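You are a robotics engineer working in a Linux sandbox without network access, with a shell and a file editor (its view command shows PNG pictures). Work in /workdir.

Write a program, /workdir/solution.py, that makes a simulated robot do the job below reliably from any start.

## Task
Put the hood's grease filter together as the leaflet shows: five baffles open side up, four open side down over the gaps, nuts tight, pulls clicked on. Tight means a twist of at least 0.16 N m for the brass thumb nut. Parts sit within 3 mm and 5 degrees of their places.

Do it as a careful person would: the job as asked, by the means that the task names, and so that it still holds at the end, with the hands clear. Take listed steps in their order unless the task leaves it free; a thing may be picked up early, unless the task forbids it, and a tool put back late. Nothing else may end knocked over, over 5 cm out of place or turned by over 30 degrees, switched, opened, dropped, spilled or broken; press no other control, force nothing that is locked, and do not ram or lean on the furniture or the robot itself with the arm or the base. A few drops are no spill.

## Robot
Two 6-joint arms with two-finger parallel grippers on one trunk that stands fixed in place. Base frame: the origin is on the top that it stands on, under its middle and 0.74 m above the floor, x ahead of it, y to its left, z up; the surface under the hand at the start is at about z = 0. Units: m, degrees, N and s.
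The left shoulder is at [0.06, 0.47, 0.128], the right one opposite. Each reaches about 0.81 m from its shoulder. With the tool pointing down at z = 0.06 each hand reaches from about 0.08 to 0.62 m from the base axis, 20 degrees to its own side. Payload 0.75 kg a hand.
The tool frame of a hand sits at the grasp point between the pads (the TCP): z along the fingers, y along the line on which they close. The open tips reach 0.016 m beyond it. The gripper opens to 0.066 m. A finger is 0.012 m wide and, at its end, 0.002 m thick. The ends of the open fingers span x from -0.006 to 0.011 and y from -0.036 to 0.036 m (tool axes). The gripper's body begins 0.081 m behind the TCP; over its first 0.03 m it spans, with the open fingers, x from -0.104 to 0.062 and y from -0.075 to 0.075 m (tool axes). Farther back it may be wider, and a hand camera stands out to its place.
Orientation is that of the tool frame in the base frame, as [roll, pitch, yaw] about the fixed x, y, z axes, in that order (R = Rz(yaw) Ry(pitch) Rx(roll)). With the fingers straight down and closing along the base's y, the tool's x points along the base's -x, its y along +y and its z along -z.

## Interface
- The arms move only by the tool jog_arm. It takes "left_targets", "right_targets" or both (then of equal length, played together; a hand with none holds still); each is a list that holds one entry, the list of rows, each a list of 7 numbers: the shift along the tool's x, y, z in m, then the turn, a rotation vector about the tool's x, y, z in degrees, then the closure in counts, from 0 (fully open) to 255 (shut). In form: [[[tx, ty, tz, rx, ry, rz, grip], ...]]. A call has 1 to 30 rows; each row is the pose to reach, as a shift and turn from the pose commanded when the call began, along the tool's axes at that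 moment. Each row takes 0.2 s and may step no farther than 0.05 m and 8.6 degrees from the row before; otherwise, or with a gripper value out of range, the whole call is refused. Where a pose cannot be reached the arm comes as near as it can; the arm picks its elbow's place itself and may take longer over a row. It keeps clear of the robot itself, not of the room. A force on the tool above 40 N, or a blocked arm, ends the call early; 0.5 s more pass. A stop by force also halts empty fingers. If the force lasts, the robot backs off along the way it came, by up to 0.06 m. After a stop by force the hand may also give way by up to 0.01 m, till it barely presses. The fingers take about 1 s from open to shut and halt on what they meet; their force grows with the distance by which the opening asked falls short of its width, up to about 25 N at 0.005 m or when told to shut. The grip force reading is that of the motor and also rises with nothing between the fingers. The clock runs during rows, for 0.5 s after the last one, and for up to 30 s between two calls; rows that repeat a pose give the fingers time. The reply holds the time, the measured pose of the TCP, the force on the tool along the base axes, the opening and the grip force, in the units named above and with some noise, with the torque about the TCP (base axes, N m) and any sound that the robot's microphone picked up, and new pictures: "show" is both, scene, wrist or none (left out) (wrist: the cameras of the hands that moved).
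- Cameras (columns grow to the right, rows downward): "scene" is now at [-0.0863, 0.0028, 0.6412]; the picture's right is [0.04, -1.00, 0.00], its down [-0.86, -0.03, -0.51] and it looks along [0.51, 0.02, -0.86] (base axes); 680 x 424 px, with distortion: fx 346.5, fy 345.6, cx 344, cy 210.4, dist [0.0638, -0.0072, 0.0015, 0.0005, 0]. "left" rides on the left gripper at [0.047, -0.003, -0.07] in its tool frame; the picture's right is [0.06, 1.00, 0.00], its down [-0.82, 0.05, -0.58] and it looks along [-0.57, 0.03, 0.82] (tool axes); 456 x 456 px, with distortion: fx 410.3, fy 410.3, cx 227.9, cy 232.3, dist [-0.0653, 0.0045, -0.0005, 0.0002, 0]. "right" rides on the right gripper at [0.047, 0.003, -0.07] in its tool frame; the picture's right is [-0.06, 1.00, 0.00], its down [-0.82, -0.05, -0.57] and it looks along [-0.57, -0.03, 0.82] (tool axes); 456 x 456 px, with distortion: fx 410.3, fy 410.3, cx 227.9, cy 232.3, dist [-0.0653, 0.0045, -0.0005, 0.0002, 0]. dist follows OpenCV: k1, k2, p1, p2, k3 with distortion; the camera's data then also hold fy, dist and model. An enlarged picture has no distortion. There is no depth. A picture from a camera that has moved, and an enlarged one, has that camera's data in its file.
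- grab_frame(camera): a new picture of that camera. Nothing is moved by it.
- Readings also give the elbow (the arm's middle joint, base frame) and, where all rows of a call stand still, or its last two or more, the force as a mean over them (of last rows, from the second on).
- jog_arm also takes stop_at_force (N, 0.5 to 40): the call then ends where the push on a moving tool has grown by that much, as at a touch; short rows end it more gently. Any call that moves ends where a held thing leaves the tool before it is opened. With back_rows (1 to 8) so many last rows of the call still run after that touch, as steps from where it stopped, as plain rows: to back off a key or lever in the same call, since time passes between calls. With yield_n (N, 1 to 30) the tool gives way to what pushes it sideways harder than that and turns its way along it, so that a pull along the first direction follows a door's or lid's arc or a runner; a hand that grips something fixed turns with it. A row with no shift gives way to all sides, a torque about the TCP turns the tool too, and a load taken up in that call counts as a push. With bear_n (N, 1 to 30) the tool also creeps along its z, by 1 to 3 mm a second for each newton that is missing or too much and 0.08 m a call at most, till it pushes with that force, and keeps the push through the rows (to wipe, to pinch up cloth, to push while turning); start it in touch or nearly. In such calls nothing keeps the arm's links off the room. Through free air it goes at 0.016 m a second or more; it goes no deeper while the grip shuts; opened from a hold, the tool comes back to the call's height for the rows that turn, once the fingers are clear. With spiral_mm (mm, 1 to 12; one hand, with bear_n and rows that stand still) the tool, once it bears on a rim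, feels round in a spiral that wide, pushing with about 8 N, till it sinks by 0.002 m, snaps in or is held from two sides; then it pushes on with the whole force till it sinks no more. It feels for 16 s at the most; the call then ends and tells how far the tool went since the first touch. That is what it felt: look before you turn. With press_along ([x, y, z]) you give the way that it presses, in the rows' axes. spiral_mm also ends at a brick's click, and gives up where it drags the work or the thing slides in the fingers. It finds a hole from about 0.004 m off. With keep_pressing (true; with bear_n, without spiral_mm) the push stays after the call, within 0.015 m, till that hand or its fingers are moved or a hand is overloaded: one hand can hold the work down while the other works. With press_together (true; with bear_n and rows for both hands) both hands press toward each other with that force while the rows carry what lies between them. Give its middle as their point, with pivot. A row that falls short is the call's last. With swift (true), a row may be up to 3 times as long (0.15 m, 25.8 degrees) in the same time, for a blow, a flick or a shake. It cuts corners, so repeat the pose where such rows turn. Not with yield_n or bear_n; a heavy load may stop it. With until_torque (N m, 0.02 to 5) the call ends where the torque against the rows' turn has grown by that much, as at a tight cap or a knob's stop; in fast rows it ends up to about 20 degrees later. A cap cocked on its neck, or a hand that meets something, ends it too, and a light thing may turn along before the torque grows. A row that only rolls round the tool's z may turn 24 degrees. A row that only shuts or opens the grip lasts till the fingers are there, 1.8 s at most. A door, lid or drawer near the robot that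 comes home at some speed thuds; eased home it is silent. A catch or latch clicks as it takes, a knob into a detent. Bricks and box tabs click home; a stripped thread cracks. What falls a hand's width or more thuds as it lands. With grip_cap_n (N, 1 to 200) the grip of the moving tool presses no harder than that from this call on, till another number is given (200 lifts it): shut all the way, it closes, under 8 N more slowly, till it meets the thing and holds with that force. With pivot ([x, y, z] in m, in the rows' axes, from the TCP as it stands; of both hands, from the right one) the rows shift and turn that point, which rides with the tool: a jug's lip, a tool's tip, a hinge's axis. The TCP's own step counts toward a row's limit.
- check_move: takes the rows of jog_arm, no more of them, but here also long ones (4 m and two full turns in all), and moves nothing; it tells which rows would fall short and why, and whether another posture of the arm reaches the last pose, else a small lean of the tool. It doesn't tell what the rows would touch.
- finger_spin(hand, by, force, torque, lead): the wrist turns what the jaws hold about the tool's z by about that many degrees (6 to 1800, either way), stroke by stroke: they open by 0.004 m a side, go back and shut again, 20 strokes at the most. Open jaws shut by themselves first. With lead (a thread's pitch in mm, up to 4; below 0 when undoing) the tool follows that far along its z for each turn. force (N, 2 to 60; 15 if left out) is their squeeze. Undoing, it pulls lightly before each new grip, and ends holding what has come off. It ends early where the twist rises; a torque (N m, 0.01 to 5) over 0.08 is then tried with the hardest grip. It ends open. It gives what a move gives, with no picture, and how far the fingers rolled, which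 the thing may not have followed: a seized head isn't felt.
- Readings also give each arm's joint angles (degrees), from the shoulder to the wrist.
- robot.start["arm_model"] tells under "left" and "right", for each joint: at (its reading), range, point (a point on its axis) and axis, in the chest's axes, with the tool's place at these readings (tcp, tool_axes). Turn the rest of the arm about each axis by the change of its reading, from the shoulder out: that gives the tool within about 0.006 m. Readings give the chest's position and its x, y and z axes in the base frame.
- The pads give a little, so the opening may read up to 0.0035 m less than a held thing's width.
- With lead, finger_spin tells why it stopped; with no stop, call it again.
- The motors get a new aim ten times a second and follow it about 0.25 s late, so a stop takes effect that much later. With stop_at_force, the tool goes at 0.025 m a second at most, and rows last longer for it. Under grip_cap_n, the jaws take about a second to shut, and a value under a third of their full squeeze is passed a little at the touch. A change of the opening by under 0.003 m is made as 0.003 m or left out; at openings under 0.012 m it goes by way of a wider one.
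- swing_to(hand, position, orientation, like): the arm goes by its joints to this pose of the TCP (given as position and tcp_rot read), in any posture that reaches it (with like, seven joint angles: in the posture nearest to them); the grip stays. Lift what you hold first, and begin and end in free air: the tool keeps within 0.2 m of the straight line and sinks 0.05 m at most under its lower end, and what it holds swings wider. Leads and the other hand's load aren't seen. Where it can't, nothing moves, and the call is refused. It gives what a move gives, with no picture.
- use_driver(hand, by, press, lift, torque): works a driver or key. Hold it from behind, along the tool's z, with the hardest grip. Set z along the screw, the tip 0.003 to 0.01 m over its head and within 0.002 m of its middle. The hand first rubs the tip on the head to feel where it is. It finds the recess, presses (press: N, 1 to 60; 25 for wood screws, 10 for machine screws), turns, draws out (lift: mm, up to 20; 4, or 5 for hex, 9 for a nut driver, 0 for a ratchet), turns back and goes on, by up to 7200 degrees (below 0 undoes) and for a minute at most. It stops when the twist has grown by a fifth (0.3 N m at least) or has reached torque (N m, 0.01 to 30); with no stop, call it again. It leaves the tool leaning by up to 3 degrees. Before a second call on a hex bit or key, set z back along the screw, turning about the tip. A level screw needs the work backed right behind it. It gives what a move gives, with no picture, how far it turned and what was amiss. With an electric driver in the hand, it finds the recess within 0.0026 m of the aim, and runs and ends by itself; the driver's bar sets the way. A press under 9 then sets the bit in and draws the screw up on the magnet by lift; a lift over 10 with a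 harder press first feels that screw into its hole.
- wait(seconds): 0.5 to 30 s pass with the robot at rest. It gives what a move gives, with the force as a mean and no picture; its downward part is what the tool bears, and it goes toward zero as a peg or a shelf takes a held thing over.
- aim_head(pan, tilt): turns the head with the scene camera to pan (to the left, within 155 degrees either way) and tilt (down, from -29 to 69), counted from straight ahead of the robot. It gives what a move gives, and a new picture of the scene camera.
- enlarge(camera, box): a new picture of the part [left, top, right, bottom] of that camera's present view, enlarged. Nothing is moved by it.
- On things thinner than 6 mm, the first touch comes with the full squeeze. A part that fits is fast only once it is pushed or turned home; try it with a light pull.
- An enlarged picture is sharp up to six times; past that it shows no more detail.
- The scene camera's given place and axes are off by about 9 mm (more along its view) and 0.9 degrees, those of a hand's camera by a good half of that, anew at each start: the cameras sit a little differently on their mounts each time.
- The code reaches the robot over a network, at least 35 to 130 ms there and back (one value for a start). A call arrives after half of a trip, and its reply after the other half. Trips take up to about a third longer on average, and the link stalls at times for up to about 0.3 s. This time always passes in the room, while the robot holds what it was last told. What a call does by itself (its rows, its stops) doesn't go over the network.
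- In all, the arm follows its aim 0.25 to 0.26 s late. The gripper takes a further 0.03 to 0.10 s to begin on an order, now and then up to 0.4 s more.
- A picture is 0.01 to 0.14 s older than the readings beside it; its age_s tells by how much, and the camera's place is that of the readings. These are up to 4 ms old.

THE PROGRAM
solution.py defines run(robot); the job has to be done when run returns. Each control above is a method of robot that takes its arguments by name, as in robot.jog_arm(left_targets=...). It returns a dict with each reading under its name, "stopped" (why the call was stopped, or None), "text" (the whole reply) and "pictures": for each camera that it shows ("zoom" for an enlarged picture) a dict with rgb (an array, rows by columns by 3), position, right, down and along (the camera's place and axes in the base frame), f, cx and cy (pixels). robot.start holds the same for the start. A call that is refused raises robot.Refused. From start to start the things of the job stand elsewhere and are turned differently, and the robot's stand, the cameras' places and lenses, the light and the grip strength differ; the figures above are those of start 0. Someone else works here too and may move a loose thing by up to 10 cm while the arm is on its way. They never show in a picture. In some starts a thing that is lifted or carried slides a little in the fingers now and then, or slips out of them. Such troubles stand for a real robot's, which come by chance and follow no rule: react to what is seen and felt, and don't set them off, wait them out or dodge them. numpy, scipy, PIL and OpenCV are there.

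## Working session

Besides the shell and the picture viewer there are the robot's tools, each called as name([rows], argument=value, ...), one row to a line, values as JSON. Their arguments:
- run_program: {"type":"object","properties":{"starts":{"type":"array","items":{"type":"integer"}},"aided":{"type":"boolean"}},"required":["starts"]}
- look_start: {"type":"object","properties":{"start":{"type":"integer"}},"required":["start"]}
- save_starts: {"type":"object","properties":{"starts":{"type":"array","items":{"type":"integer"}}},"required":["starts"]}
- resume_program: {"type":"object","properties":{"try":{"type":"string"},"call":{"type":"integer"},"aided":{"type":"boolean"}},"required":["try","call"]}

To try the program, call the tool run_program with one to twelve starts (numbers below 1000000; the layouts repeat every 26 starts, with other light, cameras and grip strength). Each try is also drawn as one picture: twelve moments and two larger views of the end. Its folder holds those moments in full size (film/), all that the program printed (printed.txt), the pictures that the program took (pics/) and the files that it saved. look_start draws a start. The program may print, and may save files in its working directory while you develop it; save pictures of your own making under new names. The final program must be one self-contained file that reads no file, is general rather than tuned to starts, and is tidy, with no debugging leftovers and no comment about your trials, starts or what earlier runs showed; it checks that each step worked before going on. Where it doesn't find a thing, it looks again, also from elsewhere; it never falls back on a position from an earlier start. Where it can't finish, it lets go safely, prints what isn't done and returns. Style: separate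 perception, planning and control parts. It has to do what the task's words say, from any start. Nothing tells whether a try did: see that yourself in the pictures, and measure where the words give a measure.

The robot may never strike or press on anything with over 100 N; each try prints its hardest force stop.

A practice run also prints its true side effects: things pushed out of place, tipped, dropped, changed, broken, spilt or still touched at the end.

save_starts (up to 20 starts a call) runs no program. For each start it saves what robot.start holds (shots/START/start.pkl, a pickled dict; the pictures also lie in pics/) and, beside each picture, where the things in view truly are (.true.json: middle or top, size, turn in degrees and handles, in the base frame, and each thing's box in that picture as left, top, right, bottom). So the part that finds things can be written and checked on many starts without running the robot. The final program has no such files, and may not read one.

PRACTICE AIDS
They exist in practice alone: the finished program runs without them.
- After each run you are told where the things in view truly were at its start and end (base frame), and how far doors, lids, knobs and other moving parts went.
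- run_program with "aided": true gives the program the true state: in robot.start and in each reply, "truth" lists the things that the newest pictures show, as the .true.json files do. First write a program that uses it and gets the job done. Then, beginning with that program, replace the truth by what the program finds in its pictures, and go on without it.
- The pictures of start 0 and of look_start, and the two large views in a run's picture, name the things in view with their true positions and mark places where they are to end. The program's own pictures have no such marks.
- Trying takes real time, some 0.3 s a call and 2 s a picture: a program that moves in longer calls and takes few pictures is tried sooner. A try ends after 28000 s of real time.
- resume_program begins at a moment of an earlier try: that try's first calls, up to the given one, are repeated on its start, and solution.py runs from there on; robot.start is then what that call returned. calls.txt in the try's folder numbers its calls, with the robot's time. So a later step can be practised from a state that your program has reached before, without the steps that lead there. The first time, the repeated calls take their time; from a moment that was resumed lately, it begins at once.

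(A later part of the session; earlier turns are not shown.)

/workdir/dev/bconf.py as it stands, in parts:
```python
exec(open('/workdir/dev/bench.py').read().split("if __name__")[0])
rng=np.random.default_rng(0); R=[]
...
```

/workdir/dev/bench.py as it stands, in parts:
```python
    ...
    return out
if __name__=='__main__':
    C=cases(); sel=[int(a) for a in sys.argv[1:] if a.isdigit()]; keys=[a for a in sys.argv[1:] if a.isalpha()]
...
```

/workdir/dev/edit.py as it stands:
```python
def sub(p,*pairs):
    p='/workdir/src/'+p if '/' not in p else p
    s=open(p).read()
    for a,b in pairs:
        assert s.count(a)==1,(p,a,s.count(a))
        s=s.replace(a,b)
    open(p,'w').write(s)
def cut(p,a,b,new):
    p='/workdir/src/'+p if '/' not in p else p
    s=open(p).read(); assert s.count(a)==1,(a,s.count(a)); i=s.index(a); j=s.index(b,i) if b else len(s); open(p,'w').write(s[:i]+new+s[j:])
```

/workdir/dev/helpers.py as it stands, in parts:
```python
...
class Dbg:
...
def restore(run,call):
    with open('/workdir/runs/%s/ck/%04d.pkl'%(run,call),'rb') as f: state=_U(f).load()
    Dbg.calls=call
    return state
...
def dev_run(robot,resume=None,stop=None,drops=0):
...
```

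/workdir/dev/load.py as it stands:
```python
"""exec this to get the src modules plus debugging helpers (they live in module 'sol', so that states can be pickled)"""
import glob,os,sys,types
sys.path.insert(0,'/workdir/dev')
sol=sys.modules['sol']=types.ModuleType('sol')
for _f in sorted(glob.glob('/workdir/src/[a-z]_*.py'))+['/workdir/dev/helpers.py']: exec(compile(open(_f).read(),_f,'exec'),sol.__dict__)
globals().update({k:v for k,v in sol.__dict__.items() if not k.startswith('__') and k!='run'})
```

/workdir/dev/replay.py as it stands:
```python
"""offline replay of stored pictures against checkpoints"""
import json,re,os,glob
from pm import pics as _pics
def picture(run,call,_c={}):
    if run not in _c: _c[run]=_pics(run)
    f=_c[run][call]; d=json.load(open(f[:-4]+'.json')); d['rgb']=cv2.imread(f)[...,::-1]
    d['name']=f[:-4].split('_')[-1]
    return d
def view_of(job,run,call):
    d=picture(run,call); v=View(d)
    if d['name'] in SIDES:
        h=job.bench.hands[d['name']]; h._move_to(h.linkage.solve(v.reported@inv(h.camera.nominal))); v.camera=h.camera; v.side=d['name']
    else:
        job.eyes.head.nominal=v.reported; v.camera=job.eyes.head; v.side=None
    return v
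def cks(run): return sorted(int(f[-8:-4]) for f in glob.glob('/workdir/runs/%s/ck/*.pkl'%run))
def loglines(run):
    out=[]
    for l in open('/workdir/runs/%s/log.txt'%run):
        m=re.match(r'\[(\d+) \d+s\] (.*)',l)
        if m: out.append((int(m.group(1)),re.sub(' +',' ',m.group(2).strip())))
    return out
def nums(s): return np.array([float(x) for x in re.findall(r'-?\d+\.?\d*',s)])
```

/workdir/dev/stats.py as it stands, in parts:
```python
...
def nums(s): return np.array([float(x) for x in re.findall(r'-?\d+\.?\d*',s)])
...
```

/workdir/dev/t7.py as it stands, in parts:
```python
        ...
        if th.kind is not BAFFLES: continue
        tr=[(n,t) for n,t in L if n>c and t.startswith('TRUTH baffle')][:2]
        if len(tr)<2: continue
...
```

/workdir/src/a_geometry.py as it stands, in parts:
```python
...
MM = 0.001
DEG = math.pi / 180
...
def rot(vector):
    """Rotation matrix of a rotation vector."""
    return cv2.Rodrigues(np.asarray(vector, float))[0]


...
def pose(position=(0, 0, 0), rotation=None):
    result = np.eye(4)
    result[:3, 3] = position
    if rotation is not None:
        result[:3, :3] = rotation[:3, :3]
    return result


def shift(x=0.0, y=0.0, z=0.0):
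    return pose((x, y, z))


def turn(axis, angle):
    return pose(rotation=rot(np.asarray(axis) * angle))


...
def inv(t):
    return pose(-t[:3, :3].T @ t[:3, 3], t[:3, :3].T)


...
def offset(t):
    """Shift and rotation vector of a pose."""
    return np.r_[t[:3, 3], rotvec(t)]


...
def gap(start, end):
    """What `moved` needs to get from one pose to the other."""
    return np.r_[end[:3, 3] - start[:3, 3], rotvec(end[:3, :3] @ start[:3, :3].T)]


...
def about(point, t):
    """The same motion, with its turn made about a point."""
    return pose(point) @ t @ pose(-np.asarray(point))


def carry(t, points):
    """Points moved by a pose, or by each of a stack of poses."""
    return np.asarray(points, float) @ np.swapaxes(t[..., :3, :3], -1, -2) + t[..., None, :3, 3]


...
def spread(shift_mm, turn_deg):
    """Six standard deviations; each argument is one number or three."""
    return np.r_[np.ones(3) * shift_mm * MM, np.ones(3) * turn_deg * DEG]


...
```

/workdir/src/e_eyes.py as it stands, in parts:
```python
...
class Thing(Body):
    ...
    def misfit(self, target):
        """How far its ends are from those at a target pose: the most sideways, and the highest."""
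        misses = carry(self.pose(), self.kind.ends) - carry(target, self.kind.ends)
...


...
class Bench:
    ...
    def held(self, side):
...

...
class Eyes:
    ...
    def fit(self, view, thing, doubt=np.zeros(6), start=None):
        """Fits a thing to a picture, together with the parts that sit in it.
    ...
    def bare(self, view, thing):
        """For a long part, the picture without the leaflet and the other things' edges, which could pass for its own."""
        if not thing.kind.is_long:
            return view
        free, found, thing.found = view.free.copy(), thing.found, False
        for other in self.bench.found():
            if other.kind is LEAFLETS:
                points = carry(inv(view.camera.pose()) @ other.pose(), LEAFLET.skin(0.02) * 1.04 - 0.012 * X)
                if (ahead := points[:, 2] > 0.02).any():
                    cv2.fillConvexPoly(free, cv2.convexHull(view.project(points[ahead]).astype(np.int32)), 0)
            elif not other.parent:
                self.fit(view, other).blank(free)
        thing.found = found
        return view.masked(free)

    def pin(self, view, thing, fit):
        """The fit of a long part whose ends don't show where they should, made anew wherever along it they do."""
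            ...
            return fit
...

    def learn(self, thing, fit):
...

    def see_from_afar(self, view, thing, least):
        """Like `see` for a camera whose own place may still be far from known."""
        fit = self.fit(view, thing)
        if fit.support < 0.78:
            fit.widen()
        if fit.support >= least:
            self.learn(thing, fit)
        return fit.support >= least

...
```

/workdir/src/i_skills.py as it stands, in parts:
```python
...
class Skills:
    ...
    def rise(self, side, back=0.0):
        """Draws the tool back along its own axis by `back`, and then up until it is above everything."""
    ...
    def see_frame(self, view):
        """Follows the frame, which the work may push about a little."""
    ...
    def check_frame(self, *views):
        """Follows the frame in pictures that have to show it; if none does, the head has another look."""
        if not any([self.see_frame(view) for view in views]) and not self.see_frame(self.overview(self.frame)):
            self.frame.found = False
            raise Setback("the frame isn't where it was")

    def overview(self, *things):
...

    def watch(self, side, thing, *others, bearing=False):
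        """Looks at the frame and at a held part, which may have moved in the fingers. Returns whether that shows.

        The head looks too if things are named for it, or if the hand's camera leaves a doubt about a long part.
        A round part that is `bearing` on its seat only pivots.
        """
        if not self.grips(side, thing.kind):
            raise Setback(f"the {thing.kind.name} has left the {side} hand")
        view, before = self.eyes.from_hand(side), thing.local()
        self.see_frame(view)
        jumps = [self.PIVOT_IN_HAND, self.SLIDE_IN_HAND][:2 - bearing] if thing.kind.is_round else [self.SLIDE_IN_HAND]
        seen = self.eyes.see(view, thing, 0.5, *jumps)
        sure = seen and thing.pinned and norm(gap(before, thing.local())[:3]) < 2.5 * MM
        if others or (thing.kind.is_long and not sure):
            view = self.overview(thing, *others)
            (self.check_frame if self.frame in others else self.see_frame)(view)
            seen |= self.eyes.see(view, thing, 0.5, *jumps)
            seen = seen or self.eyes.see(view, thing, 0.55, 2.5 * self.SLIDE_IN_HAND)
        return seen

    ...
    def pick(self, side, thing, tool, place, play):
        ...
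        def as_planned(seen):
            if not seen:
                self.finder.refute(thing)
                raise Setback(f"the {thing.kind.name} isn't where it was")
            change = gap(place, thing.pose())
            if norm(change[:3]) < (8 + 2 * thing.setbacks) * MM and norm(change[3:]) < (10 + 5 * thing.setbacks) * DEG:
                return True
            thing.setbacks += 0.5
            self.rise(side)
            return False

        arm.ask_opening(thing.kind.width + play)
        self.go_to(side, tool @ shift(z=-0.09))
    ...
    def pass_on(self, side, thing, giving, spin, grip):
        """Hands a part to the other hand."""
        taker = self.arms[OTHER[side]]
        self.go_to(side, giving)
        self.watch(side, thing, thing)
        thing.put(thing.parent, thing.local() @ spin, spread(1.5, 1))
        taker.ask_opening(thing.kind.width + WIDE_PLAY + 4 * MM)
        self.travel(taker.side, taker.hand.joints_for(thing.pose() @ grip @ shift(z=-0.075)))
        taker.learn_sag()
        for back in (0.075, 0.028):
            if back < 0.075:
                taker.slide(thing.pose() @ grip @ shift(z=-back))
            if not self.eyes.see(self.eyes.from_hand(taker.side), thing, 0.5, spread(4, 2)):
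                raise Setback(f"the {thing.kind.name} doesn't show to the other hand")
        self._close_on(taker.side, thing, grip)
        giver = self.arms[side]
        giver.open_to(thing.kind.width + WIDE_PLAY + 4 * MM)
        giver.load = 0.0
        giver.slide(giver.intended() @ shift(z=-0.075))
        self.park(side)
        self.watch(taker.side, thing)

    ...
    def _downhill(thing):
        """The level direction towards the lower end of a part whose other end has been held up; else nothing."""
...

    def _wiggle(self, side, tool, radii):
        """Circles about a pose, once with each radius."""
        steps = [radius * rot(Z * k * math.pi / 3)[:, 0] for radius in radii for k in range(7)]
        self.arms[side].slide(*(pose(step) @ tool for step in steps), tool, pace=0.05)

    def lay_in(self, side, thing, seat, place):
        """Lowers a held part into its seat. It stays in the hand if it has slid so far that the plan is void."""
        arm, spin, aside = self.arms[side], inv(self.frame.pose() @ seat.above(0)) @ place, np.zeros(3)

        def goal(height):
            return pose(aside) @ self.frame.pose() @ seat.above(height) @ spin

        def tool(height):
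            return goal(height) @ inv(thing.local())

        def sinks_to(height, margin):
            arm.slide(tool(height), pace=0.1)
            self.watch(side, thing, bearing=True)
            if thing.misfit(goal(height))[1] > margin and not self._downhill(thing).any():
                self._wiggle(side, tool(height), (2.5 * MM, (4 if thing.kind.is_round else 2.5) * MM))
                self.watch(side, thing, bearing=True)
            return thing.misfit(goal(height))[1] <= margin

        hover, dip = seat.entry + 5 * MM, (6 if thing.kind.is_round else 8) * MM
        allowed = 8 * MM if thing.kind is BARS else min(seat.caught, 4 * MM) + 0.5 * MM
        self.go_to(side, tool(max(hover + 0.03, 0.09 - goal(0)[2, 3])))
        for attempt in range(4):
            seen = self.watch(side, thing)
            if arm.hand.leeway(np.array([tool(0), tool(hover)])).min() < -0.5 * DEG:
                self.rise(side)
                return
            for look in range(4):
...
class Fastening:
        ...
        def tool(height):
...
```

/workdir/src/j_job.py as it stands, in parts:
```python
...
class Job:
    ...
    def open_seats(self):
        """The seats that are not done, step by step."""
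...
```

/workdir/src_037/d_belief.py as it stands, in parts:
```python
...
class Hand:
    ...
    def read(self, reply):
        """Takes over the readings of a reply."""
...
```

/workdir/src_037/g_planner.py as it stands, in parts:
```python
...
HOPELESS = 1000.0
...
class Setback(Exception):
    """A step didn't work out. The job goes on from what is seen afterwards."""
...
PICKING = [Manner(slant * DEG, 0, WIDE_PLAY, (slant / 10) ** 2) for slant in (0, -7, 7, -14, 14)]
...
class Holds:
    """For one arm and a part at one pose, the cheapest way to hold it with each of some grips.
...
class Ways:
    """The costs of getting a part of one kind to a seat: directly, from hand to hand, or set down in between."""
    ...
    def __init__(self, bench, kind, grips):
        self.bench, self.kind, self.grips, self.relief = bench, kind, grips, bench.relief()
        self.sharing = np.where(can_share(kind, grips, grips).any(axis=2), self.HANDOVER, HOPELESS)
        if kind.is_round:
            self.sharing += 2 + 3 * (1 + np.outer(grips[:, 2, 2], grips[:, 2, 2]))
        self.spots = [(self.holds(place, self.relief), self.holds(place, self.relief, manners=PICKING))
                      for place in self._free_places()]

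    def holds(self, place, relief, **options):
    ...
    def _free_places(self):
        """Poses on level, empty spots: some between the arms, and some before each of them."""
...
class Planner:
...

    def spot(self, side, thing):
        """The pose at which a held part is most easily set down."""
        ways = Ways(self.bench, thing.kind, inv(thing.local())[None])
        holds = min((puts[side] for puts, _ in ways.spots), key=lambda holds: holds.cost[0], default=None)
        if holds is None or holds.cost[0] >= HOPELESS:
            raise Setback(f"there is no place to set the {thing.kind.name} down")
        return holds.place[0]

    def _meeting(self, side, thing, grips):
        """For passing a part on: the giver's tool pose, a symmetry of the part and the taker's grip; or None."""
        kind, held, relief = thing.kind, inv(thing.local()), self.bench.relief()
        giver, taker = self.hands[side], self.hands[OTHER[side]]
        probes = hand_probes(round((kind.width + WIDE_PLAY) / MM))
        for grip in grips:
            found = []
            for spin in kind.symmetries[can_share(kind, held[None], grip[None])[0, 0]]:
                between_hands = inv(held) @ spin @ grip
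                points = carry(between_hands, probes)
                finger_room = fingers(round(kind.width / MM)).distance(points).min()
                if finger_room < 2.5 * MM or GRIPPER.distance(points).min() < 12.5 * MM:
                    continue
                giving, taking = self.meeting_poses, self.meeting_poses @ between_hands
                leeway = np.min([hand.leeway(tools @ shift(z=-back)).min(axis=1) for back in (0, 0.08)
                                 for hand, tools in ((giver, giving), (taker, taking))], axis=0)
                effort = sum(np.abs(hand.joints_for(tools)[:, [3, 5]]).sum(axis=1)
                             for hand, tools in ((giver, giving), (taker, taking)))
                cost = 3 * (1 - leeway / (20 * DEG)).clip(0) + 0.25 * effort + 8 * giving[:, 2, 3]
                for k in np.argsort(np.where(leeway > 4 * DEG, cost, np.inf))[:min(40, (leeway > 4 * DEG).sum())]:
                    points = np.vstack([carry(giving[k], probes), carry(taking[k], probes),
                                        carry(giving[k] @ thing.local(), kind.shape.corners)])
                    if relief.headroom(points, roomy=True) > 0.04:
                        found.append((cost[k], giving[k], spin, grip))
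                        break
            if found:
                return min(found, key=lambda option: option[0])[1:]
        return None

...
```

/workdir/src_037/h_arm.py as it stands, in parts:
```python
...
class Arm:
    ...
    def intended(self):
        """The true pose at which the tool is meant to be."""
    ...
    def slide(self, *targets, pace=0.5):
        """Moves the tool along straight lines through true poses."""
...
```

```bash
cd /workdir; cat > dev/bflip.py <<'E'
"""can a held baffle's way up be told from the pictures? bflip.py BATCH share"""
exec(open('/workdir/dev/bench.py').read().split("if __name__")[0])
rng=np.random.default_rng(0)
J=spread((3,0.3,6),(0.5,5,0.5))
def merits(job,thing,view,local):
    thing.put(thing.parent,local,spread((1,0.4,1),(0.7,1,0.5))); thing.pinned=False
    return job.eyes.pin(view,thing,job.eyes.fit(view,thing,J))
for d in sorted(glob.glob('/workdir/runs/%s*'%sys.argv[1])):
    run=d.split('/')[-1]; L=loglines(run); K=cks(run); m=_pics(run)
    for i,(c,l) in enumerate(L):
        if not l.startswith('MOVE') or c not in K or rng.random()>float(sys.argv[2]): continue
        nxt=min([k for k in K if k>c],default=c+30)
        H=next((cc for cc,x in L[i:] if cc<nxt and ' H baffle' in x),None)
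        if H is None: continue
        W=max((cc for cc,x in L[i:] if cc<H and ' w baffle' in x),default=None)
        if W is None: continue
        job=restore(run,c); thing=next((t for s in SIDES if (t:=job.bench.held(s))),None)
        if not thing or thing.kind is not BAFFLES: continue
        local=thing.local(); out=[]
        for call in (W,H):
            v=view_of(job,run,call); job.skills.see_frame(v)
            a,b=merits(job,thing,v,local),merits(job,thing,v,local@INVERTED)
            out.append('%.2f/%3.0f vs %.2f/%3.0f d %4.0f'%(a.support,a.merit,b.support,b.merit,b.merit-a.merit))
        print(run[:3]+run[9:],c,l.split()[1],'inv'*int(abs(nums(l.split('held')[1])[4])>90) or ' up',' | '.join(out),flush=True)
E
cd dev; (timeout 280 python3 bflip.py 037_start141 1 > /tmp/f1.txt 2>&1; timeout 200 python3 bflip.py 037_start13 0.4 >> /tmp/f1.txt 2>&1) & timeout 500 python3 bflip.py 035 0.45 > /tmp/f2.txt 2>&1; wait; cat /tmp/f1.txt /tmp/f2.txt | cut -c1-150
```

```text
037141 92 seat  up 0.72/ 31 vs 0.69/ 11 d  -20 | 0.91/ 38 vs 0.90/ 21 d  -18
037141 119 seat  up 0.76/ 35 vs 0.71/ 11 d  -23 | 0.87/ 35 vs 0.75/ 22 d  -14
037141 164 seat  up 0.81/ 38 vs 0.77/ 15 d  -23 | 0.86/ 24 vs 0.80/ 16 d   -8
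037141 192 pass inv 0.95/ 12 vs 0.37/ -1 d  -13 | 0.78/ 17 vs 0.41/ -2 d  -19
037141 237 seat  up 0.76/ 34 vs 0.75/ 14 d  -20 | 0.85/ 35 vs 0.73/ 17 d  -18
037141 260 pass inv 0.98/ 13 vs 0.40/  2 d  -11 | 0.78/ 18 vs 0.42/ -2 d  -20
037141 307 seat  up 0.77/ 35 vs 0.68/ 12 d  -24 | 0.85/ 35 vs 0.83/ 26 d   -9
037141 380 seat inv 0.93/ 11 vs 0.37/ -1 d  -12 | 0.89/ 31 vs 0.84/ 34 d    3
037141 423 seat inv 0.65/ 11 vs 0.32/ -6 d  -17 | 0.85/ 29 vs 0.72/ 23 d   -5
037141 483 pass  up 0.40/ -1 vs 0.92/ 16 d   17 | 0.67/ 18 vs 0.72/ 24 d    7
037141 499 seat inv 0.81/ 17 vs 0.84/ 40 d   23 | 0.65/ 17 vs 0.85/ 41 d   23
037141 558 seat inv 0.66/  9 vs 0.62/ 22 d   12 | 0.70/ 17 vs 0.92/ 37 d   21
037141 624 pass inv 0.94/ 20 vs 0.82/ 34 d   14 | 0.60/  7 vs 0.77/ 29 d   22
037141 633 pass inv 0.90/ 19 vs 0.83/ 35 d   16 | 0.62/  8 vs 0.78/ 29 d   22
037141 643 pass inv 0.78/ 15 vs 0.78/ 31 d   16 | 0.44/  5 vs 0.81/ 53 d   48
037141 653 pass inv 0.77/ 15 vs 0.81/ 33 d   18 | 0.44/  5 vs 0.83/ 56 d   51
037131 110 seat  up 0.86/ 41 vs 0.78/ 13 d  -28 | 0.93/ 45 vs 0.76/ 20 d  -25
037131 135 seat  up 0.78/ 36 vs 0.84/ 17 d  -19 | 0.85/ 29 vs 0.89/ 21 d   -8
037131 198 pass inv 0.94/ 12 vs 0.40/  2 d  -10 | 0.83/ 40 vs 0.33/ -6 d  -46
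037131 362 seat inv 0.81/ 17 vs 0.33/ -5 d  -22 | 0.88/ 23 vs 0.77/ 17 d   -7
037131 391 seat inv 0.87/ 19 vs 0.39/ -0 d  -19 | 0.94/ 24 vs 0.86/ 20 d   -4
037131 423 seat inv 0.89/ 20 vs 0.35/ -3 d  -24 | 0.93/ 24 vs 0.86/ 20 d   -4
037134 167 pass inv 0.90/ 11 vs 0.33/ -5 d  -16 | 0.83/ 34 vs 0.70/ 24 d  -10
037134 180 seat  up 0.77/ 34 vs 0.72/ 11 d  -23 | 0.92/ 43 vs 0.85/ 30 d  -14
037134 243 seat inv 0.83/ 16 vs 0.35/ -3 d  -19 | 0.90/ 31 vs 0.86/ 36 d    5
037134 389 seat inv 0.83/ 17 vs 0.33/ -5 d  -22 | 0.92/ 33 vs 0.89/ 38 d    5
037137 146 seat  up 0.80/ 36 vs 0.69/  9 d  -27 | 0.92/ 39 vs 0.87/ 25 d  -13
037137 175 seat  up 0.78/ 34 vs 0.96/ 12 d  -23 | 0.85/ 33 vs 0.83/ 21 d  -11
037137 247 pass inv 0.94/  7 vs 0.47/  2 d   -5 | 0.50/  5 vs 0.49/  2 d   -2
037137 289 seat inv 0.93/ 11 vs 0.39/  0 d  -11 | 0.82/ 28 vs 0.71/ 23 d   -5
037137 313 seat inv 0.92/ 21 vs 0.36/ -2 d  -22 | 0.90/ 32 vs 0.85/ 36 d    4
037137 474 seat inv 0.91/ 15 vs 0.37/ -1 d  -16 | 0.84/ 34 vs 0.79/ 38 d    4
037139 307 seat  up 0.80/ 37 vs 0.77/ 15 d  -22 | 0.92/ 33 vs 0.74/ 16 d  -17
035110 109 seat  up 0.76/ 34 vs 0.73/ 10 d  -25 | 0.83/ 32 vs 0.83/ 21 d  -11
035110 138 seat  up 0.79/ 37 vs 0.77/ 14 d  -23 | 0.90/ 36 vs 0.95/ 21 d  -15
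035110 166 pass inv 0.97/ 12 vs 0.33/ -4 d  -17 | 0.59/  8 vs 0.53/  1 d   -8
035112 94 seat  up 0.75/ 33 vs 0.75/ 14 d  -19 | 0.83/ 33 vs 0.86/ 28 d   -5
035112 213 seat  up 0.77/ 35 vs 0.79/ 13 d  -21 | 0.91/ 34 vs 0.87/ 20 d  -14
035112 357 seat inv 0.89/ 11 vs 0.34/ -4 d  -15 | 0.94/ 27 vs 0.90/ 33 d    6
035113 118 set  up 0.81/ 34 vs 0.77/ 11 d  -23 | 0.87/ 41 vs 0.71/ 19 d  -22
035113 137 seat  up 0.75/ 33 vs 0.78/ 16 d  -18 | 0.94/ 44 vs 0.89/ 23 d  -21
035113 192 pass inv 0.91/ 21 vs 0.46/  6 d  -15 | 0.85/ 50 vs 0.69/ 29 d  -21
035113 232 pass inv 0.92/ 21 vs 0.34/ -4 d  -25 | 0.82/ 46 vs 0.65/ 25 d  -21
035113 294 seat inv 0.81/ 15 vs 0.34/ -4 d  -18 | 0.87/ 30 vs 0.71/ 22 d   -8
035113 343 seat inv 0.90/ 19 vs 0.33/ -4 d  -23 | 0.94/ 27 vs 0.82/ 22 d   -5
035114 98 seat  up 0.77/ 35 vs 0.71/ 11 d  -24 | 0.85/ 35 vs 0.80/ 23 d  -12
035114 211 seat  up 0.74/ 31 vs 0.61/  7 d  -24 | 0.89/ 35 vs 0.83/ 25 d  -10
035114 252 seat  up 0.81/ 39 vs 0.65/ 10 d  -29 | 0.86/ 28 vs 0.77/ 18 d  -10
035114 294 seat  up 0.81/ 38 vs 0.76/ 15 d  -24 | 0.93/ 34 vs 0.73/ 16 d  -18
035114 339 seat inv 0.73/ 13 vs 0.30/ -8 d  -21 | 0.86/ 31 vs 0.70/ 23 d   -8
035114 411 seat inv 0.83/ 17 vs 0.33/ -5 d  -22 | 0.86/ 30 vs 0.84/ 32 d    2
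035116 117 seat  up 0.73/ 32 vs 0.66/  9 d  -22 | 0.87/ 33 vs 0.79/ 22 d  -11
035116 232 pass inv 0.95/ 22 vs 0.50/ 10 d  -12 | 0.93/ 25 vs 0.49/ -1 d  -26
035116 506 seat inv 0.84/ 14 vs 0.28/ -9 d  -23 | 0.86/ 30 vs 0.75/ 25 d   -4
035119 119 seat  up 0.82/ 39 vs 0.78/ 13 d  -26 | 0.78/ 35 vs 0.72/ 22 d  -12
035119 252 seat  up 0.81/ 36 vs 0.87/ 18 d  -18 | 0.74/ 24 vs 0.58/ 10 d  -14
035119 328 seat inv 0.75/ 15 vs 0.30/ -8 d  -23 | 0.85/ 28 vs 0.72/ 23 d   -5
035120 124 seat  up 0.76/ 34 vs 0.80/ 15 d  -19 | 0.83/ 33 vs 0.77/ 23 d  -10
035120 150 seat  up 0.78/ 35 vs 0.67/  9 d  -26 | 0.88/ 39 vs 0.82/ 23 d  -16
035120 175 pass inv 0.96/ 12 vs 0.34/ -5 d  -17 | 0.76/ 16 vs 0.41/ -4 d  -20
035120 229 seat  up 0.84/ 40 vs 0.80/ 16 d  -24 | 0.86/ 38 vs 0.74/ 17 d  -21
035120 253 seat inv 0.79/ 10 vs 0.33/ -4 d  -15 | 0.91/ 30 vs 0.86/ 33 d    3
035120 297 seat inv 0.79/ 11 vs 0.28/ -9 d  -20 | 0.84/ 30 vs 0.74/ 25 d   -5
035120 322 seat inv 0.89/ 14 vs 0.30/ -8 d  -22 | 0.90/ 32 vs 0.83/ 31 d   -1
035121 97 seat  up 0.77/ 34 vs 0.51/  5 d  -30 | 0.83/ 33 vs 0.82/ 21 d  -12
035121 217 seat  up 0.76/ 34 vs 0.77/ 15 d  -19 | 0.90/ 40 vs 0.72/ 17 d  -23
035121 250 pass inv 0.90/ 20 vs 0.34/ -4 d  -23 | 0.83/ 19 vs 0.44/ -0 d  -19
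035121 292 seat inv 0.69/  9 vs 0.30/ -7 d  -16 | 0.85/ 28 vs 0.72/ 24 d   -5
035121 365 seat inv 0.86/ 12 vs 0.32/ -5 d  -17 | 0.90/ 29 vs 0.89/ 35 d    6
035122 149 seat  up 0.76/ 34 vs 0.66/  8 d  -26 | 0.76/ 26 vs 0.75/ 18 d   -8
035122 179 seat  up 0.80/ 38 vs 0.66/ 11 d  -28 | 0.80/ 31 vs 0.82/ 19 d  -11
035122 225 seat  up 0.77/ 35 vs 0.73/ 12 d  -23 | 0.90/ 38 vs 0.77/ 20 d  -18
035122 306 seat  up 0.75/ 33 vs 0.73/ 13 d  -21 | 0.87/ 37 vs 0.74/ 16 d  -21
035122 333 pass inv 0.91/ 12 vs 0.48/  7 d   -5 | 0.76/ 29 vs 0.67/ 22 d   -7
035122 480 seat inv 0.83/  9 vs 0.29/ -8 d  -17 | 0.84/ 29 vs 0.76/ 26 d   -3
035122 520 seat inv 0.83/ 16 vs 0.35/ -3 d  -20 | 0.87/ 31 vs 0.65/ 19 d  -12
035126 248 pass inv 0.86/ 20 vs 0.33/ -5 d  -24 | 0.92/ 48 vs 0.70/ 31 d  -18
035126 262 seat  up 0.77/ 34 vs 0.76/ 14 d  -20 | 0.86/ 37 vs 0.84/ 30 d   -8
035126 418 seat inv 0.85/ 18 vs 0.40/  1 d  -17 | 0.95/ 31 vs 0.77/ 28 d   -3
035126 490 seat inv 0.91/ 20 vs 0.27/-10 d  -31 | 0.92/ 27 vs 0.88/ 25 d   -1
035127 99 seat  up 0.80/ 38 vs 0.66/ 11 d  -28 | 0.92/ 38 vs 0.84/ 23 d  -14
035127 186 pass inv 0.65/  8 vs 0.28/ -9 d  -17 | 0.84/ 40 vs 0.85/ 31 d   -9
035127 257 seat inv 0.83/ 17 vs 0.33/ -5 d  -22 | 0.91/ 27 vs 0.94/ 39 d   12
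035127 282 seat inv 0.70/ 13 vs 0.29/ -9 d  -22 | 0.85/ 29 vs 0.74/ 24 d   -5
035127 304 seat inv 0.83/ 17 vs 0.31/ -7 d  -24 | 0.92/ 32 vs 0.84/ 30 d   -2
035129 91 seat  up 0.74/ 33 vs 0.69/ 11 d  -22 | 0.80/ 30 vs 0.86/ 22 d   -8
035129 113 seat  up 0.74/ 32 vs 0.75/  9 d  -23 | 0.91/ 39 vs 0.88/ 24 d  -15
035129 201 pass inv 0.78/ 28 vs 0.39/ -1 d  -29 | 0.82/ 12 vs 0.45/  1 d  -11
035129 238 seat inv 0.94/ 22 vs 0.31/ -6 d  -28 | 0.91/ 29 vs 0.71/ 26 d   -4
```

```bash
cd /workdir/dev; cat > /tmp/t1.py <<'E'
exec(open('/workdir/dev/bench.py').read().split("if __name__")[0])
for run,c in (('037_start137',682),('037_start141',623)):
    job=restore(run,c); side=next(s for s in SIDES if job.bench.held(s)); thing=job.bench.held(side)
    print(run,side,mmd(offset(inv(thing.local())@turn(Y,math.pi))))
    w=Ways(job.bench,thing.kind,inv(thing.local())[None])
    for p,(puts,_) in zip(w._free_places(),w.spots): print(P(p),puts[side].cost, [Holds(job.bench.hands[side],thing.kind,shift(z=h)@p,w.grips,w.relief,most_tilt=70*DEG).cost.round(1) for h in (0,.005,.01)])
E
python3 /tmp/t1.py
```

```text
037_start137 left [-16.1  -0.1  14.1   0.3 -32.5   0.2]
(182 0 3.0 yaw 90.0 tilt 0.0) [1000.35] [array([1000.3]), array([1000.3]), array([1000.3])]
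(182 -36 3.0 yaw 90.0 tilt 0.0) [1000.35] [array([1000.3]), array([1000.3]), array([1000.3])]
(182 252 3.0 yaw 90.0 tilt 0.0) [1000.35] [array([1000.3]), array([2.4]), array([2.4])]
(182 -252 3.0 yaw 90.0 tilt 0.0) [1000.35] [array([1000.3]), array([1000.3]), array([1000.3])]
037_start141 left [-18.5   0.    5.9   0.  179.    6. ]
(170 0 7.0 yaw 90.0 tilt 0.0) [1000.05] [array([1000.1]), array([1000.1]), array([1000.1])]
(170 0 7.0 yaw 90.0 tilt 180.0) [1000.08] [array([1000.1]), array([1000.1]), array([1000.1])]
(170 -36 7.0 yaw 90.0 tilt 0.0) [1000.05] [array([1000.1]), array([1000.1]), array([1000.1])]
(170 -36 7.0 yaw 90.0 tilt 180.0) [1000.08] [array([1000.1]), array([1000.1]), array([1000.1])]
(338 336 16.0 yaw 0.0 tilt 0.0) [1000.05] [array([1000.1]), array([1000.1]), array([1000.1])]
(338 336 16.0 yaw 0.0 tilt 180.0) [1000.09] [array([1000.1]), array([1000.1]), array([1000.1])]
(302 -276 16.1 yaw 90.0 tilt 0.0) [1000.05] [array([1000.1]), array([1000.1]), array([1000.1])]
(302 -276 16.1 yaw 90.0 tilt 180.0) [1000.08] [array([1000.1]), array([1000.1]), array([1000.1])]
```

```bash
cd /workdir/dev; cat > /tmp/x.py <<'E'
from edit import *
sub('e_eyes.py',('''    def see_from_afar(self''','''    def tell_way_up(self, view, thing):
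        """Turns a baffle that has just been gripped over in the belief, if the hand's camera shows it so."""
        held, fits = thing.nominal, []
        for way in (INVERTED, UPRIGHT):
            thing.nominal = held @ way
            fits.append(self.pin(view, thing, self.fit(view, thing, spread((3, 0.3, 6), (0.5, 5, 0.5)))))
        if fits[0].merit > fits[1].merit + 6:
            self.learn(thing, fits[0])

    def see_from_afar(self'''),
("the picture without the leaflet and the other things' edges, which could pass for its own.","the picture without the leaflet and the others' edges, which could pass for its own."))
sub('i_skills.py',
('def watch(self, side, thing, *others, bearing=False):','def watch(self, side, thing, *others, bearing=False, fresh=False):'),
('''        A round part that is `bearing` on its seat only pivots.
''','''        A round part that is `bearing` on its seat only pivots. In a `fresh` grip, a baffle's way up is checked.
'''),
('''        self.see_frame(view)
        jumps =''','''        self.see_frame(view)
        if fresh and thing.kind is BAFFLES:
            self.eyes.tell_way_up(view, thing)
        jumps ='''),
('''        self.rise(side)
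        self.watch(side, thing)

    def pass_on''','''        self.rise(side)
        self.watch(side, thing, fresh=True)

    def pass_on'''),
('self.watch(taker.side, thing)','self.watch(taker.side, thing, fresh=True)'),
)
cut('i_skills.py','    def _wiggle(','    def lay_in(','''    def _wiggle(self, side, thing, tool):
        """Circles with a part that is held up. A long one slides aside as it is pressed, which is made up for."""
        arm = self.arms[side]
        drift = gap(tool, arm.hand.pose())[:3].clip(-2.5 * MM, 2.5 * MM) * [1, 1, 0] * thing.kind.is_long
        radii = np.array([2.5, 4 if thing.kind.is_round else 2.5]) * MM
        steps = [radius * rot(Z * k * math.pi / 3)[:, 0] for radius in radii for k in range(7)]
        arm.slide(*(pose(step - drift) @ tool for step in [*steps, 0]), pace=0.05)

    def _swing(self, side, bar):
        """Swings a bar about the end that is on its stud, bearing down, so that the other end finds its own."""
        arm, ends = self.arms[side], carry(bar.pose(), bar.kind.ends)
        swings = [about(ends[ends[:, 2].argmin()], turn(Z, angle * DEG)) for angle in (0.7, -0.7, 1.4, -1.4, 0)]
        arm.slide(*(shift(z=-0.5 * k * MM) @ swing @ arm.intended() for k, swing in enumerate(swings)), pace=0.05)

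''')
cut('i_skills.py','        def sinks_to(','        hover, dip','''        def sinks_to(height, margin):
            def held_up():
                return thing.misfit(goal(height))[1] > margin

            arm.slide(tool(height), pace=0.1)
            self.watch(side, thing, bearing=True)
            if held_up() and not self._downhill(thing).any():
                self._wiggle(side, thing, tool(height))
                self.watch(side, thing, bearing=True)
            if held_up() and self._downhill(thing).any() and thing.kind is BARS:
                self._swing(side, thing)
                self.watch(side, thing, bearing=True)
            return not held_up()

''')
sub('g_planner.py',
('''        self.spots = [(self.holds(place, self.relief), self.holds(place, self.relief, manners=PICKING))
                      for place in self._free_places()]''','''        self.places = self._free_places()
        self.spots = [(self.holds(place, self.relief), self.holds(place, self.relief, manners=PICKING))
                      for place in self.places]'''))
cut('g_planner.py','    def spot(self','    def _meeting(','''    def spot(self, side, thing):
        """The pose at which a held part is most easily let go: on the table, or just over it if the fingers need it."""
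        ways = Ways(self.bench, thing.kind, inv(thing.local())[None])
        for height, most_tilt in (0, 40), (5, 50), (12, 70):
            options = [ways.holds(shift(z=height * MM) @ place, ways.relief, most_tilt=most_tilt * DEG)[side]
                       for place in ways.places]
            best = min(options, key=lambda holds: holds.cost[0], default=None)
            if best and best.cost[0] < HOPELESS:
                return best.place[0]
        raise Setback(f"there is no place to set the {thing.kind.name} down")

''')
E
PYTHONPATH=. python3 /tmp/x.py; cat devform.py; grep -n "def about" -A6 ../src/a_geometry.py; grep -n "def gap" -A4 ../src/a_geometry.py;  grep -n "def pose" -A8 ../src/a_geometry.py; cat ../solution.py
```

```text
exec(open('/workdir/dev/load.py').read())
def run(robot): dev_run(robot,stop=lambda job:Dbg.n>=12)
95:def about(point, t):
96-    """The same motion, with its turn made about a point."""
97-    return pose(point) @ t @ pose(-np.asarray(point))
98-
99-
100-def carry(t, points):
101-    """Points moved by a pose, or by each of a stack of poses."""
80:def gap(start, end):
81-    """What `moved` needs to get from one pose to the other."""
82-    return np.r_[end[:3, 3] - start[:3, 3], rotvec(end[:3, :3] @ start[:3, :3].T)]
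83-
84-
41:def pose(position=(0, 0, 0), rotation=None):
42-    result = np.eye(4)
43-    result[:3, 3] = position
44-    if rotation is not None:
45-        result[:3, :3] = rotation[:3, :3]
46-    return result
47-
48-
49-def shift(x=0.0, y=0.0, z=0.0):
exec(open('/workdir/dev/load.py').read())
def run(robot): dev_run(robot,stop=lambda job:Dbg.n>=24 or Dbg.time>2300,drops=0.3)
```

```bash
cd /workdir; cat > solution.py <<'E'
exec(open('/workdir/dev/load.py').read())
def run(robot): dev_run(robot,resume=('037_start137',549),stop=lambda job:Dbg.n>=3 or len(job.open_seats())<3)
E
sed -n '548,552p' runs/037_start137/calls.txt | cut -c1-100
```

```text
548 818.0 s jog_arm
549 818.1 s grab_frame
550 821.3 s jog_arm
551 821.4 s grab_frame
552 823.3 s jog_arm
```

resume_program(try="037_start137", call=549, aided=true)

```text
start 137: the program ran to its end; ended at 857 s after 29 calls; force stops 0; side effects: none; picture: runs/038_start137/film.png
truly, at the start (base frame, m): filter frame middle [0.37, 0.02, 0.025], turned -90.0 degrees; filter baffle middle [0.33, 0.461, 0.016], turned 90.0 degrees; filter baffle middle [0.33, 0.403, 0.016], turned 90.0 degrees; filter baffle middle [0.33, 0.345, 0.016], turned -90.0 degrees; filter baffle middle [0.33, 0.287, 0.016], turned 90.0 degrees; filter baffle middle [0.33, 0.229, 0.016], turned -90.0 degrees; filter baffle middle [0.33, -0.179, 0.016], turned 90.0 degrees; filter baffle middle [0.33, -0.235, 0.016], turned -90.0 degrees; filter baffle middle [0.33, -0.291, 0.016], turned 90.0 degrees; filter baffle middle [0.33, -0.347, 0.016], turned 90.0 degrees; blue clamp bar middle [0.493, 0.345, 0.021], turned -90.0 degrees; blue clamp bar middle [0.493, -0.305, 0.021], turned -90.0 degrees; black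 pull middle [0.396, -0.399, 0.023], turned 90.0 degrees; black pull middle [0.504, -0.501, 0.014], turned -176.0 degrees; brass thumb nut middle [0.342, -0.452, 0.016], turned -50.0 degrees; brass thumb nut middle [0.31, -0.532, 0.007], turned -86.0 degrees
truly, at the end (base frame, m): filter frame middle [0.355, 0.008, 0.025], turned -90.0 degrees; filter baffle middle [0.356, -0.087, 0.011], turned -90.0 degrees; filter baffle middle [0.355, 0.079, 0.017], turned 90.0 degrees; filter baffle middle [0.354, 0.057, 0.011], turned -90.0 degrees; filter baffle middle [0.355, 0.032, 0.017], turned 90.0 degrees; filter baffle middle [0.355, 0.008, 0.011], turned -90.0 degrees; filter baffle middle [0.355, -0.063, 0.017], turned 90.0 degrees; filter baffle middle [0.356, -0.039, 0.011], turned -90.0 degrees; filter baffle middle [0.355, -0.015, 0.017], turned 90.0 degrees; filter baffle middle [0.355, 0.103, 0.011], turned 90.0 degrees; blue clamp bar middle [0.476, 0.007, 0.031], turned -90.0 degrees; blue clamp bar middle [0.235, 0.009, 0.031], turned -90.0 degrees; black pull middle [0.396, -0.399, 0.023], turned 90.0 degrees; black pull middle [0.504, -0.501, 0.014], turned -176.0 degrees; brass thumb nut middle [0.342, -0.452, 0.016], turned -50.0 degrees; brass thumb nut middle [0.31, -0.532, 0.007], turned -86.0 degrees
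```

```bash
cd /workdir; grep -v " dq \| ok [wH] frame\| ok [wH] bar" runs/038_start137/log.txt | cut -c1-170
```

```text
[549 0s] CK real 928 cpu 1 open [1, 4, 2]
[549 0s] MOVE seat left (476 5 30.8 yaw -90.4 tilt 0.1) held [-12.8  -0.2  13.   -0.1 -20.2  -0.1] 0.4s
[551 822s]   TRUTH bar err [ 0.8 -1.1  0.7] frame err [-0.3 -2.7 -0. ] foot/top err [0.6 0.7] true rel [119.   0.  87.] yaw -91.0 -90.0 tilt 0
[552 823s]   slid l 70 [-0.8 -0.8  0.2 -0.1 -0.2 -0.1] [ 0. -1.  2.]
[554 823s]   TRUTH bar err [-0.8 -0.9  0.2] frame err [ 0.3 -2.2 -0. ] foot/top err [1.2 0.2] true rel [120.  -1.  57.] yaw -90.0 -90.0 tilt 0
[554 823s]   misfit 2.7 0.4 [-1.9 -1.3  0.4 -0.  -0.2 -0.3]
[555 825s]   slid l 69 [ 0.3  0.1 -0.9  0.3  0.3 -0. ] [-7.  5. -2.]
[556 825s]   TRUTH bar err [-0.4 -0.5  0.9] frame err [ 0.3 -2.3 -0. ] foot/top err [-0.1  0.8] true rel [121.   0.  55.] yaw -90.0 -90.0 tilt 0
[556 825s]   misfit 0.6 -0.4 [-0.5  0.2 -0.9  0.3  0.3 -0. ]
[557 827s]   slid l 65 [ 0.8 -0.4  7.9 -0.6 -0.7 -0.2] [ 6. -4.  8.]
[558 827s]   TRUTH bar err [-0.8 -0.9  0.2] frame err [ 0.3 -2.3 -0. ] foot/top err [-0.5  1.8] true rel [122.  -1.  52.] yaw -91.0 -90.0 tilt 1
[558 827s]   misfit 1.4 9.4 [ 0.1 -1.2  8.4 -0.6 -0.6 -0.2]
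[559 832s]   slid l 58 [ 0.8 -1.   0.8 -0.5 -0.3 -0.2] [ 12. -10.  -0.]
[560 832s]   TRUTH bar err [-0.6 -0.7  0.1] frame err [ 0.2 -2.2 -0. ] foot/top err [0.5 0.6] true rel [122.   0.  44.] yaw -91.0 -90.0 tilt 5
[560 832s]   misfit 1.1 8.9 [ 0.3 -0.1  0.3  5.  -0.3 -0.4]
[562 839s]   slid l 56 [-0.  -1.4  1.  -0.3  0.2  0.4] [  9. -10.   0.]
[563 839s]   TRUTH bar err [-0.6 -0.3  0.2] frame err [ 0.2 -2.1 -0. ] foot/top err [0.  0.2] true rel [121.  -1.  42.] yaw -90.0 -90.0 tilt 4
[563 839s]   misfit 1.6 6.0 [-0.6 -0.6 -1.6  4.4  0.2  0.4]
[564 841s]   slid l 76 [-0.3 -0.8 -6.4  0.1  0.3 -0.4] [ 1. -1. -6.]
[565 841s]   TRUTH bar err [ 0.1 -1.5  0.6] frame err [ 0.2 -2.2 -0. ] foot/top err [-0.4  0.5] true rel [120.   1.  62.] yaw -91.0 -90.0 tilt 5
[566 842s]   slid l 66 [ 0.9 -0.1 -3.8  0.1  0.3 -0. ] [ 11. -10.  -2.]
[568 842s]   TRUTH bar err [ 0.1 -0.9  0.3] frame err [ 0.3 -2.3 -0. ] foot/top err [0.  0.6] true rel [121.   0.  53.] yaw -90.0 -90.0 tilt 0
[568 842s]   misfit 0.5 -3.3 [-0.  -0.4 -3.5  0.1  0.3 -0.2]
[569 845s]   slid l 65 [ 1.  -0.9  8.2 -0.7 -0.8 -0.3] [ 6. -3.  7.]
[570 845s]   TRUTH bar err [-0.4 -0.7  0.2] frame err [ 0.3 -2.3 -0. ] foot/top err [0.2 1.1] true rel [122.  -1.  52.] yaw -91.0 -90.0 tilt 1
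[570 845s]   misfit 1.7 8.8 [ 0.5 -1.2  8.4  0.3 -0.8 -0.4]
[571 850s]   slid l 55 [ 0.  -1.  -1.2 -0.1  0.1  0.2] [ 10. -10.  -2.]
[572 850s]   TRUTH bar err [ 0.4 -0.4  0.4] frame err [ 0.2 -2.3 -0. ] foot/top err [-0.   0.7] true rel [120.   0.  42.] yaw -90.0 -90.0 tilt 2
[572 850s]   misfit 1.0 3.0 [-0.7  0.2 -1.4  2.5 -0.   0.2]
[572 850s]   misfit 1.0 3.0 [-0.7  0.2 -1.4  2.5 -0.   0.2]
[573 852s]   slid l 44 [ 0.2 -0.9  2.  -0.1  0.4  0.3] [ 6. -3.  4.]
[574 852s]   TRUTH bar err [-1.2 -0.2  0.5] frame err [ 0.4 -2.5 -0. ] foot/top err [0.2 0.7] true rel [121.  -1.  31.] yaw -90.0 -90.0 tilt 1
[574 852s]   misfit 1.9 2.2 [-1.2 -0.5  2.2  0.   0.5  0.3]
[574 852s]   misfit 1.9 2.2 [-1.2 -0.5  2.2  0.   0.5  0.3]
[574 852s]   misfit 1.9 2.2 [-1.2 -0.5  2.2  0.   0.5  0.3]
[575 855s]   open l 44 -> 44.4 [-2.  3. -1.] [-0.1 -0.8  2.3 -0.1  0.5  0.3]
[576 856s]   slid l 105 [ 0.8  1.  -0.  -0.3 -0.1 -0.1] [ 0. -1. -4.]
[578 856s]   misfit 0.9 0.2 [-0.2 -0.5  0.  -0.1 -0.1  0.3]
[578 856s]   TRUTH bar err [-0.2 -0.1 -0.2] frame err [ 0.4 -2.2 -0. ] foot/top err [-0.5  0.1] true rel [121.  -1.  31.] yaw -90.0 -90.0 tilt 0
[578 856s] CK real 1018 cpu 6 open [4, 2]
[578 856s] HALT
```

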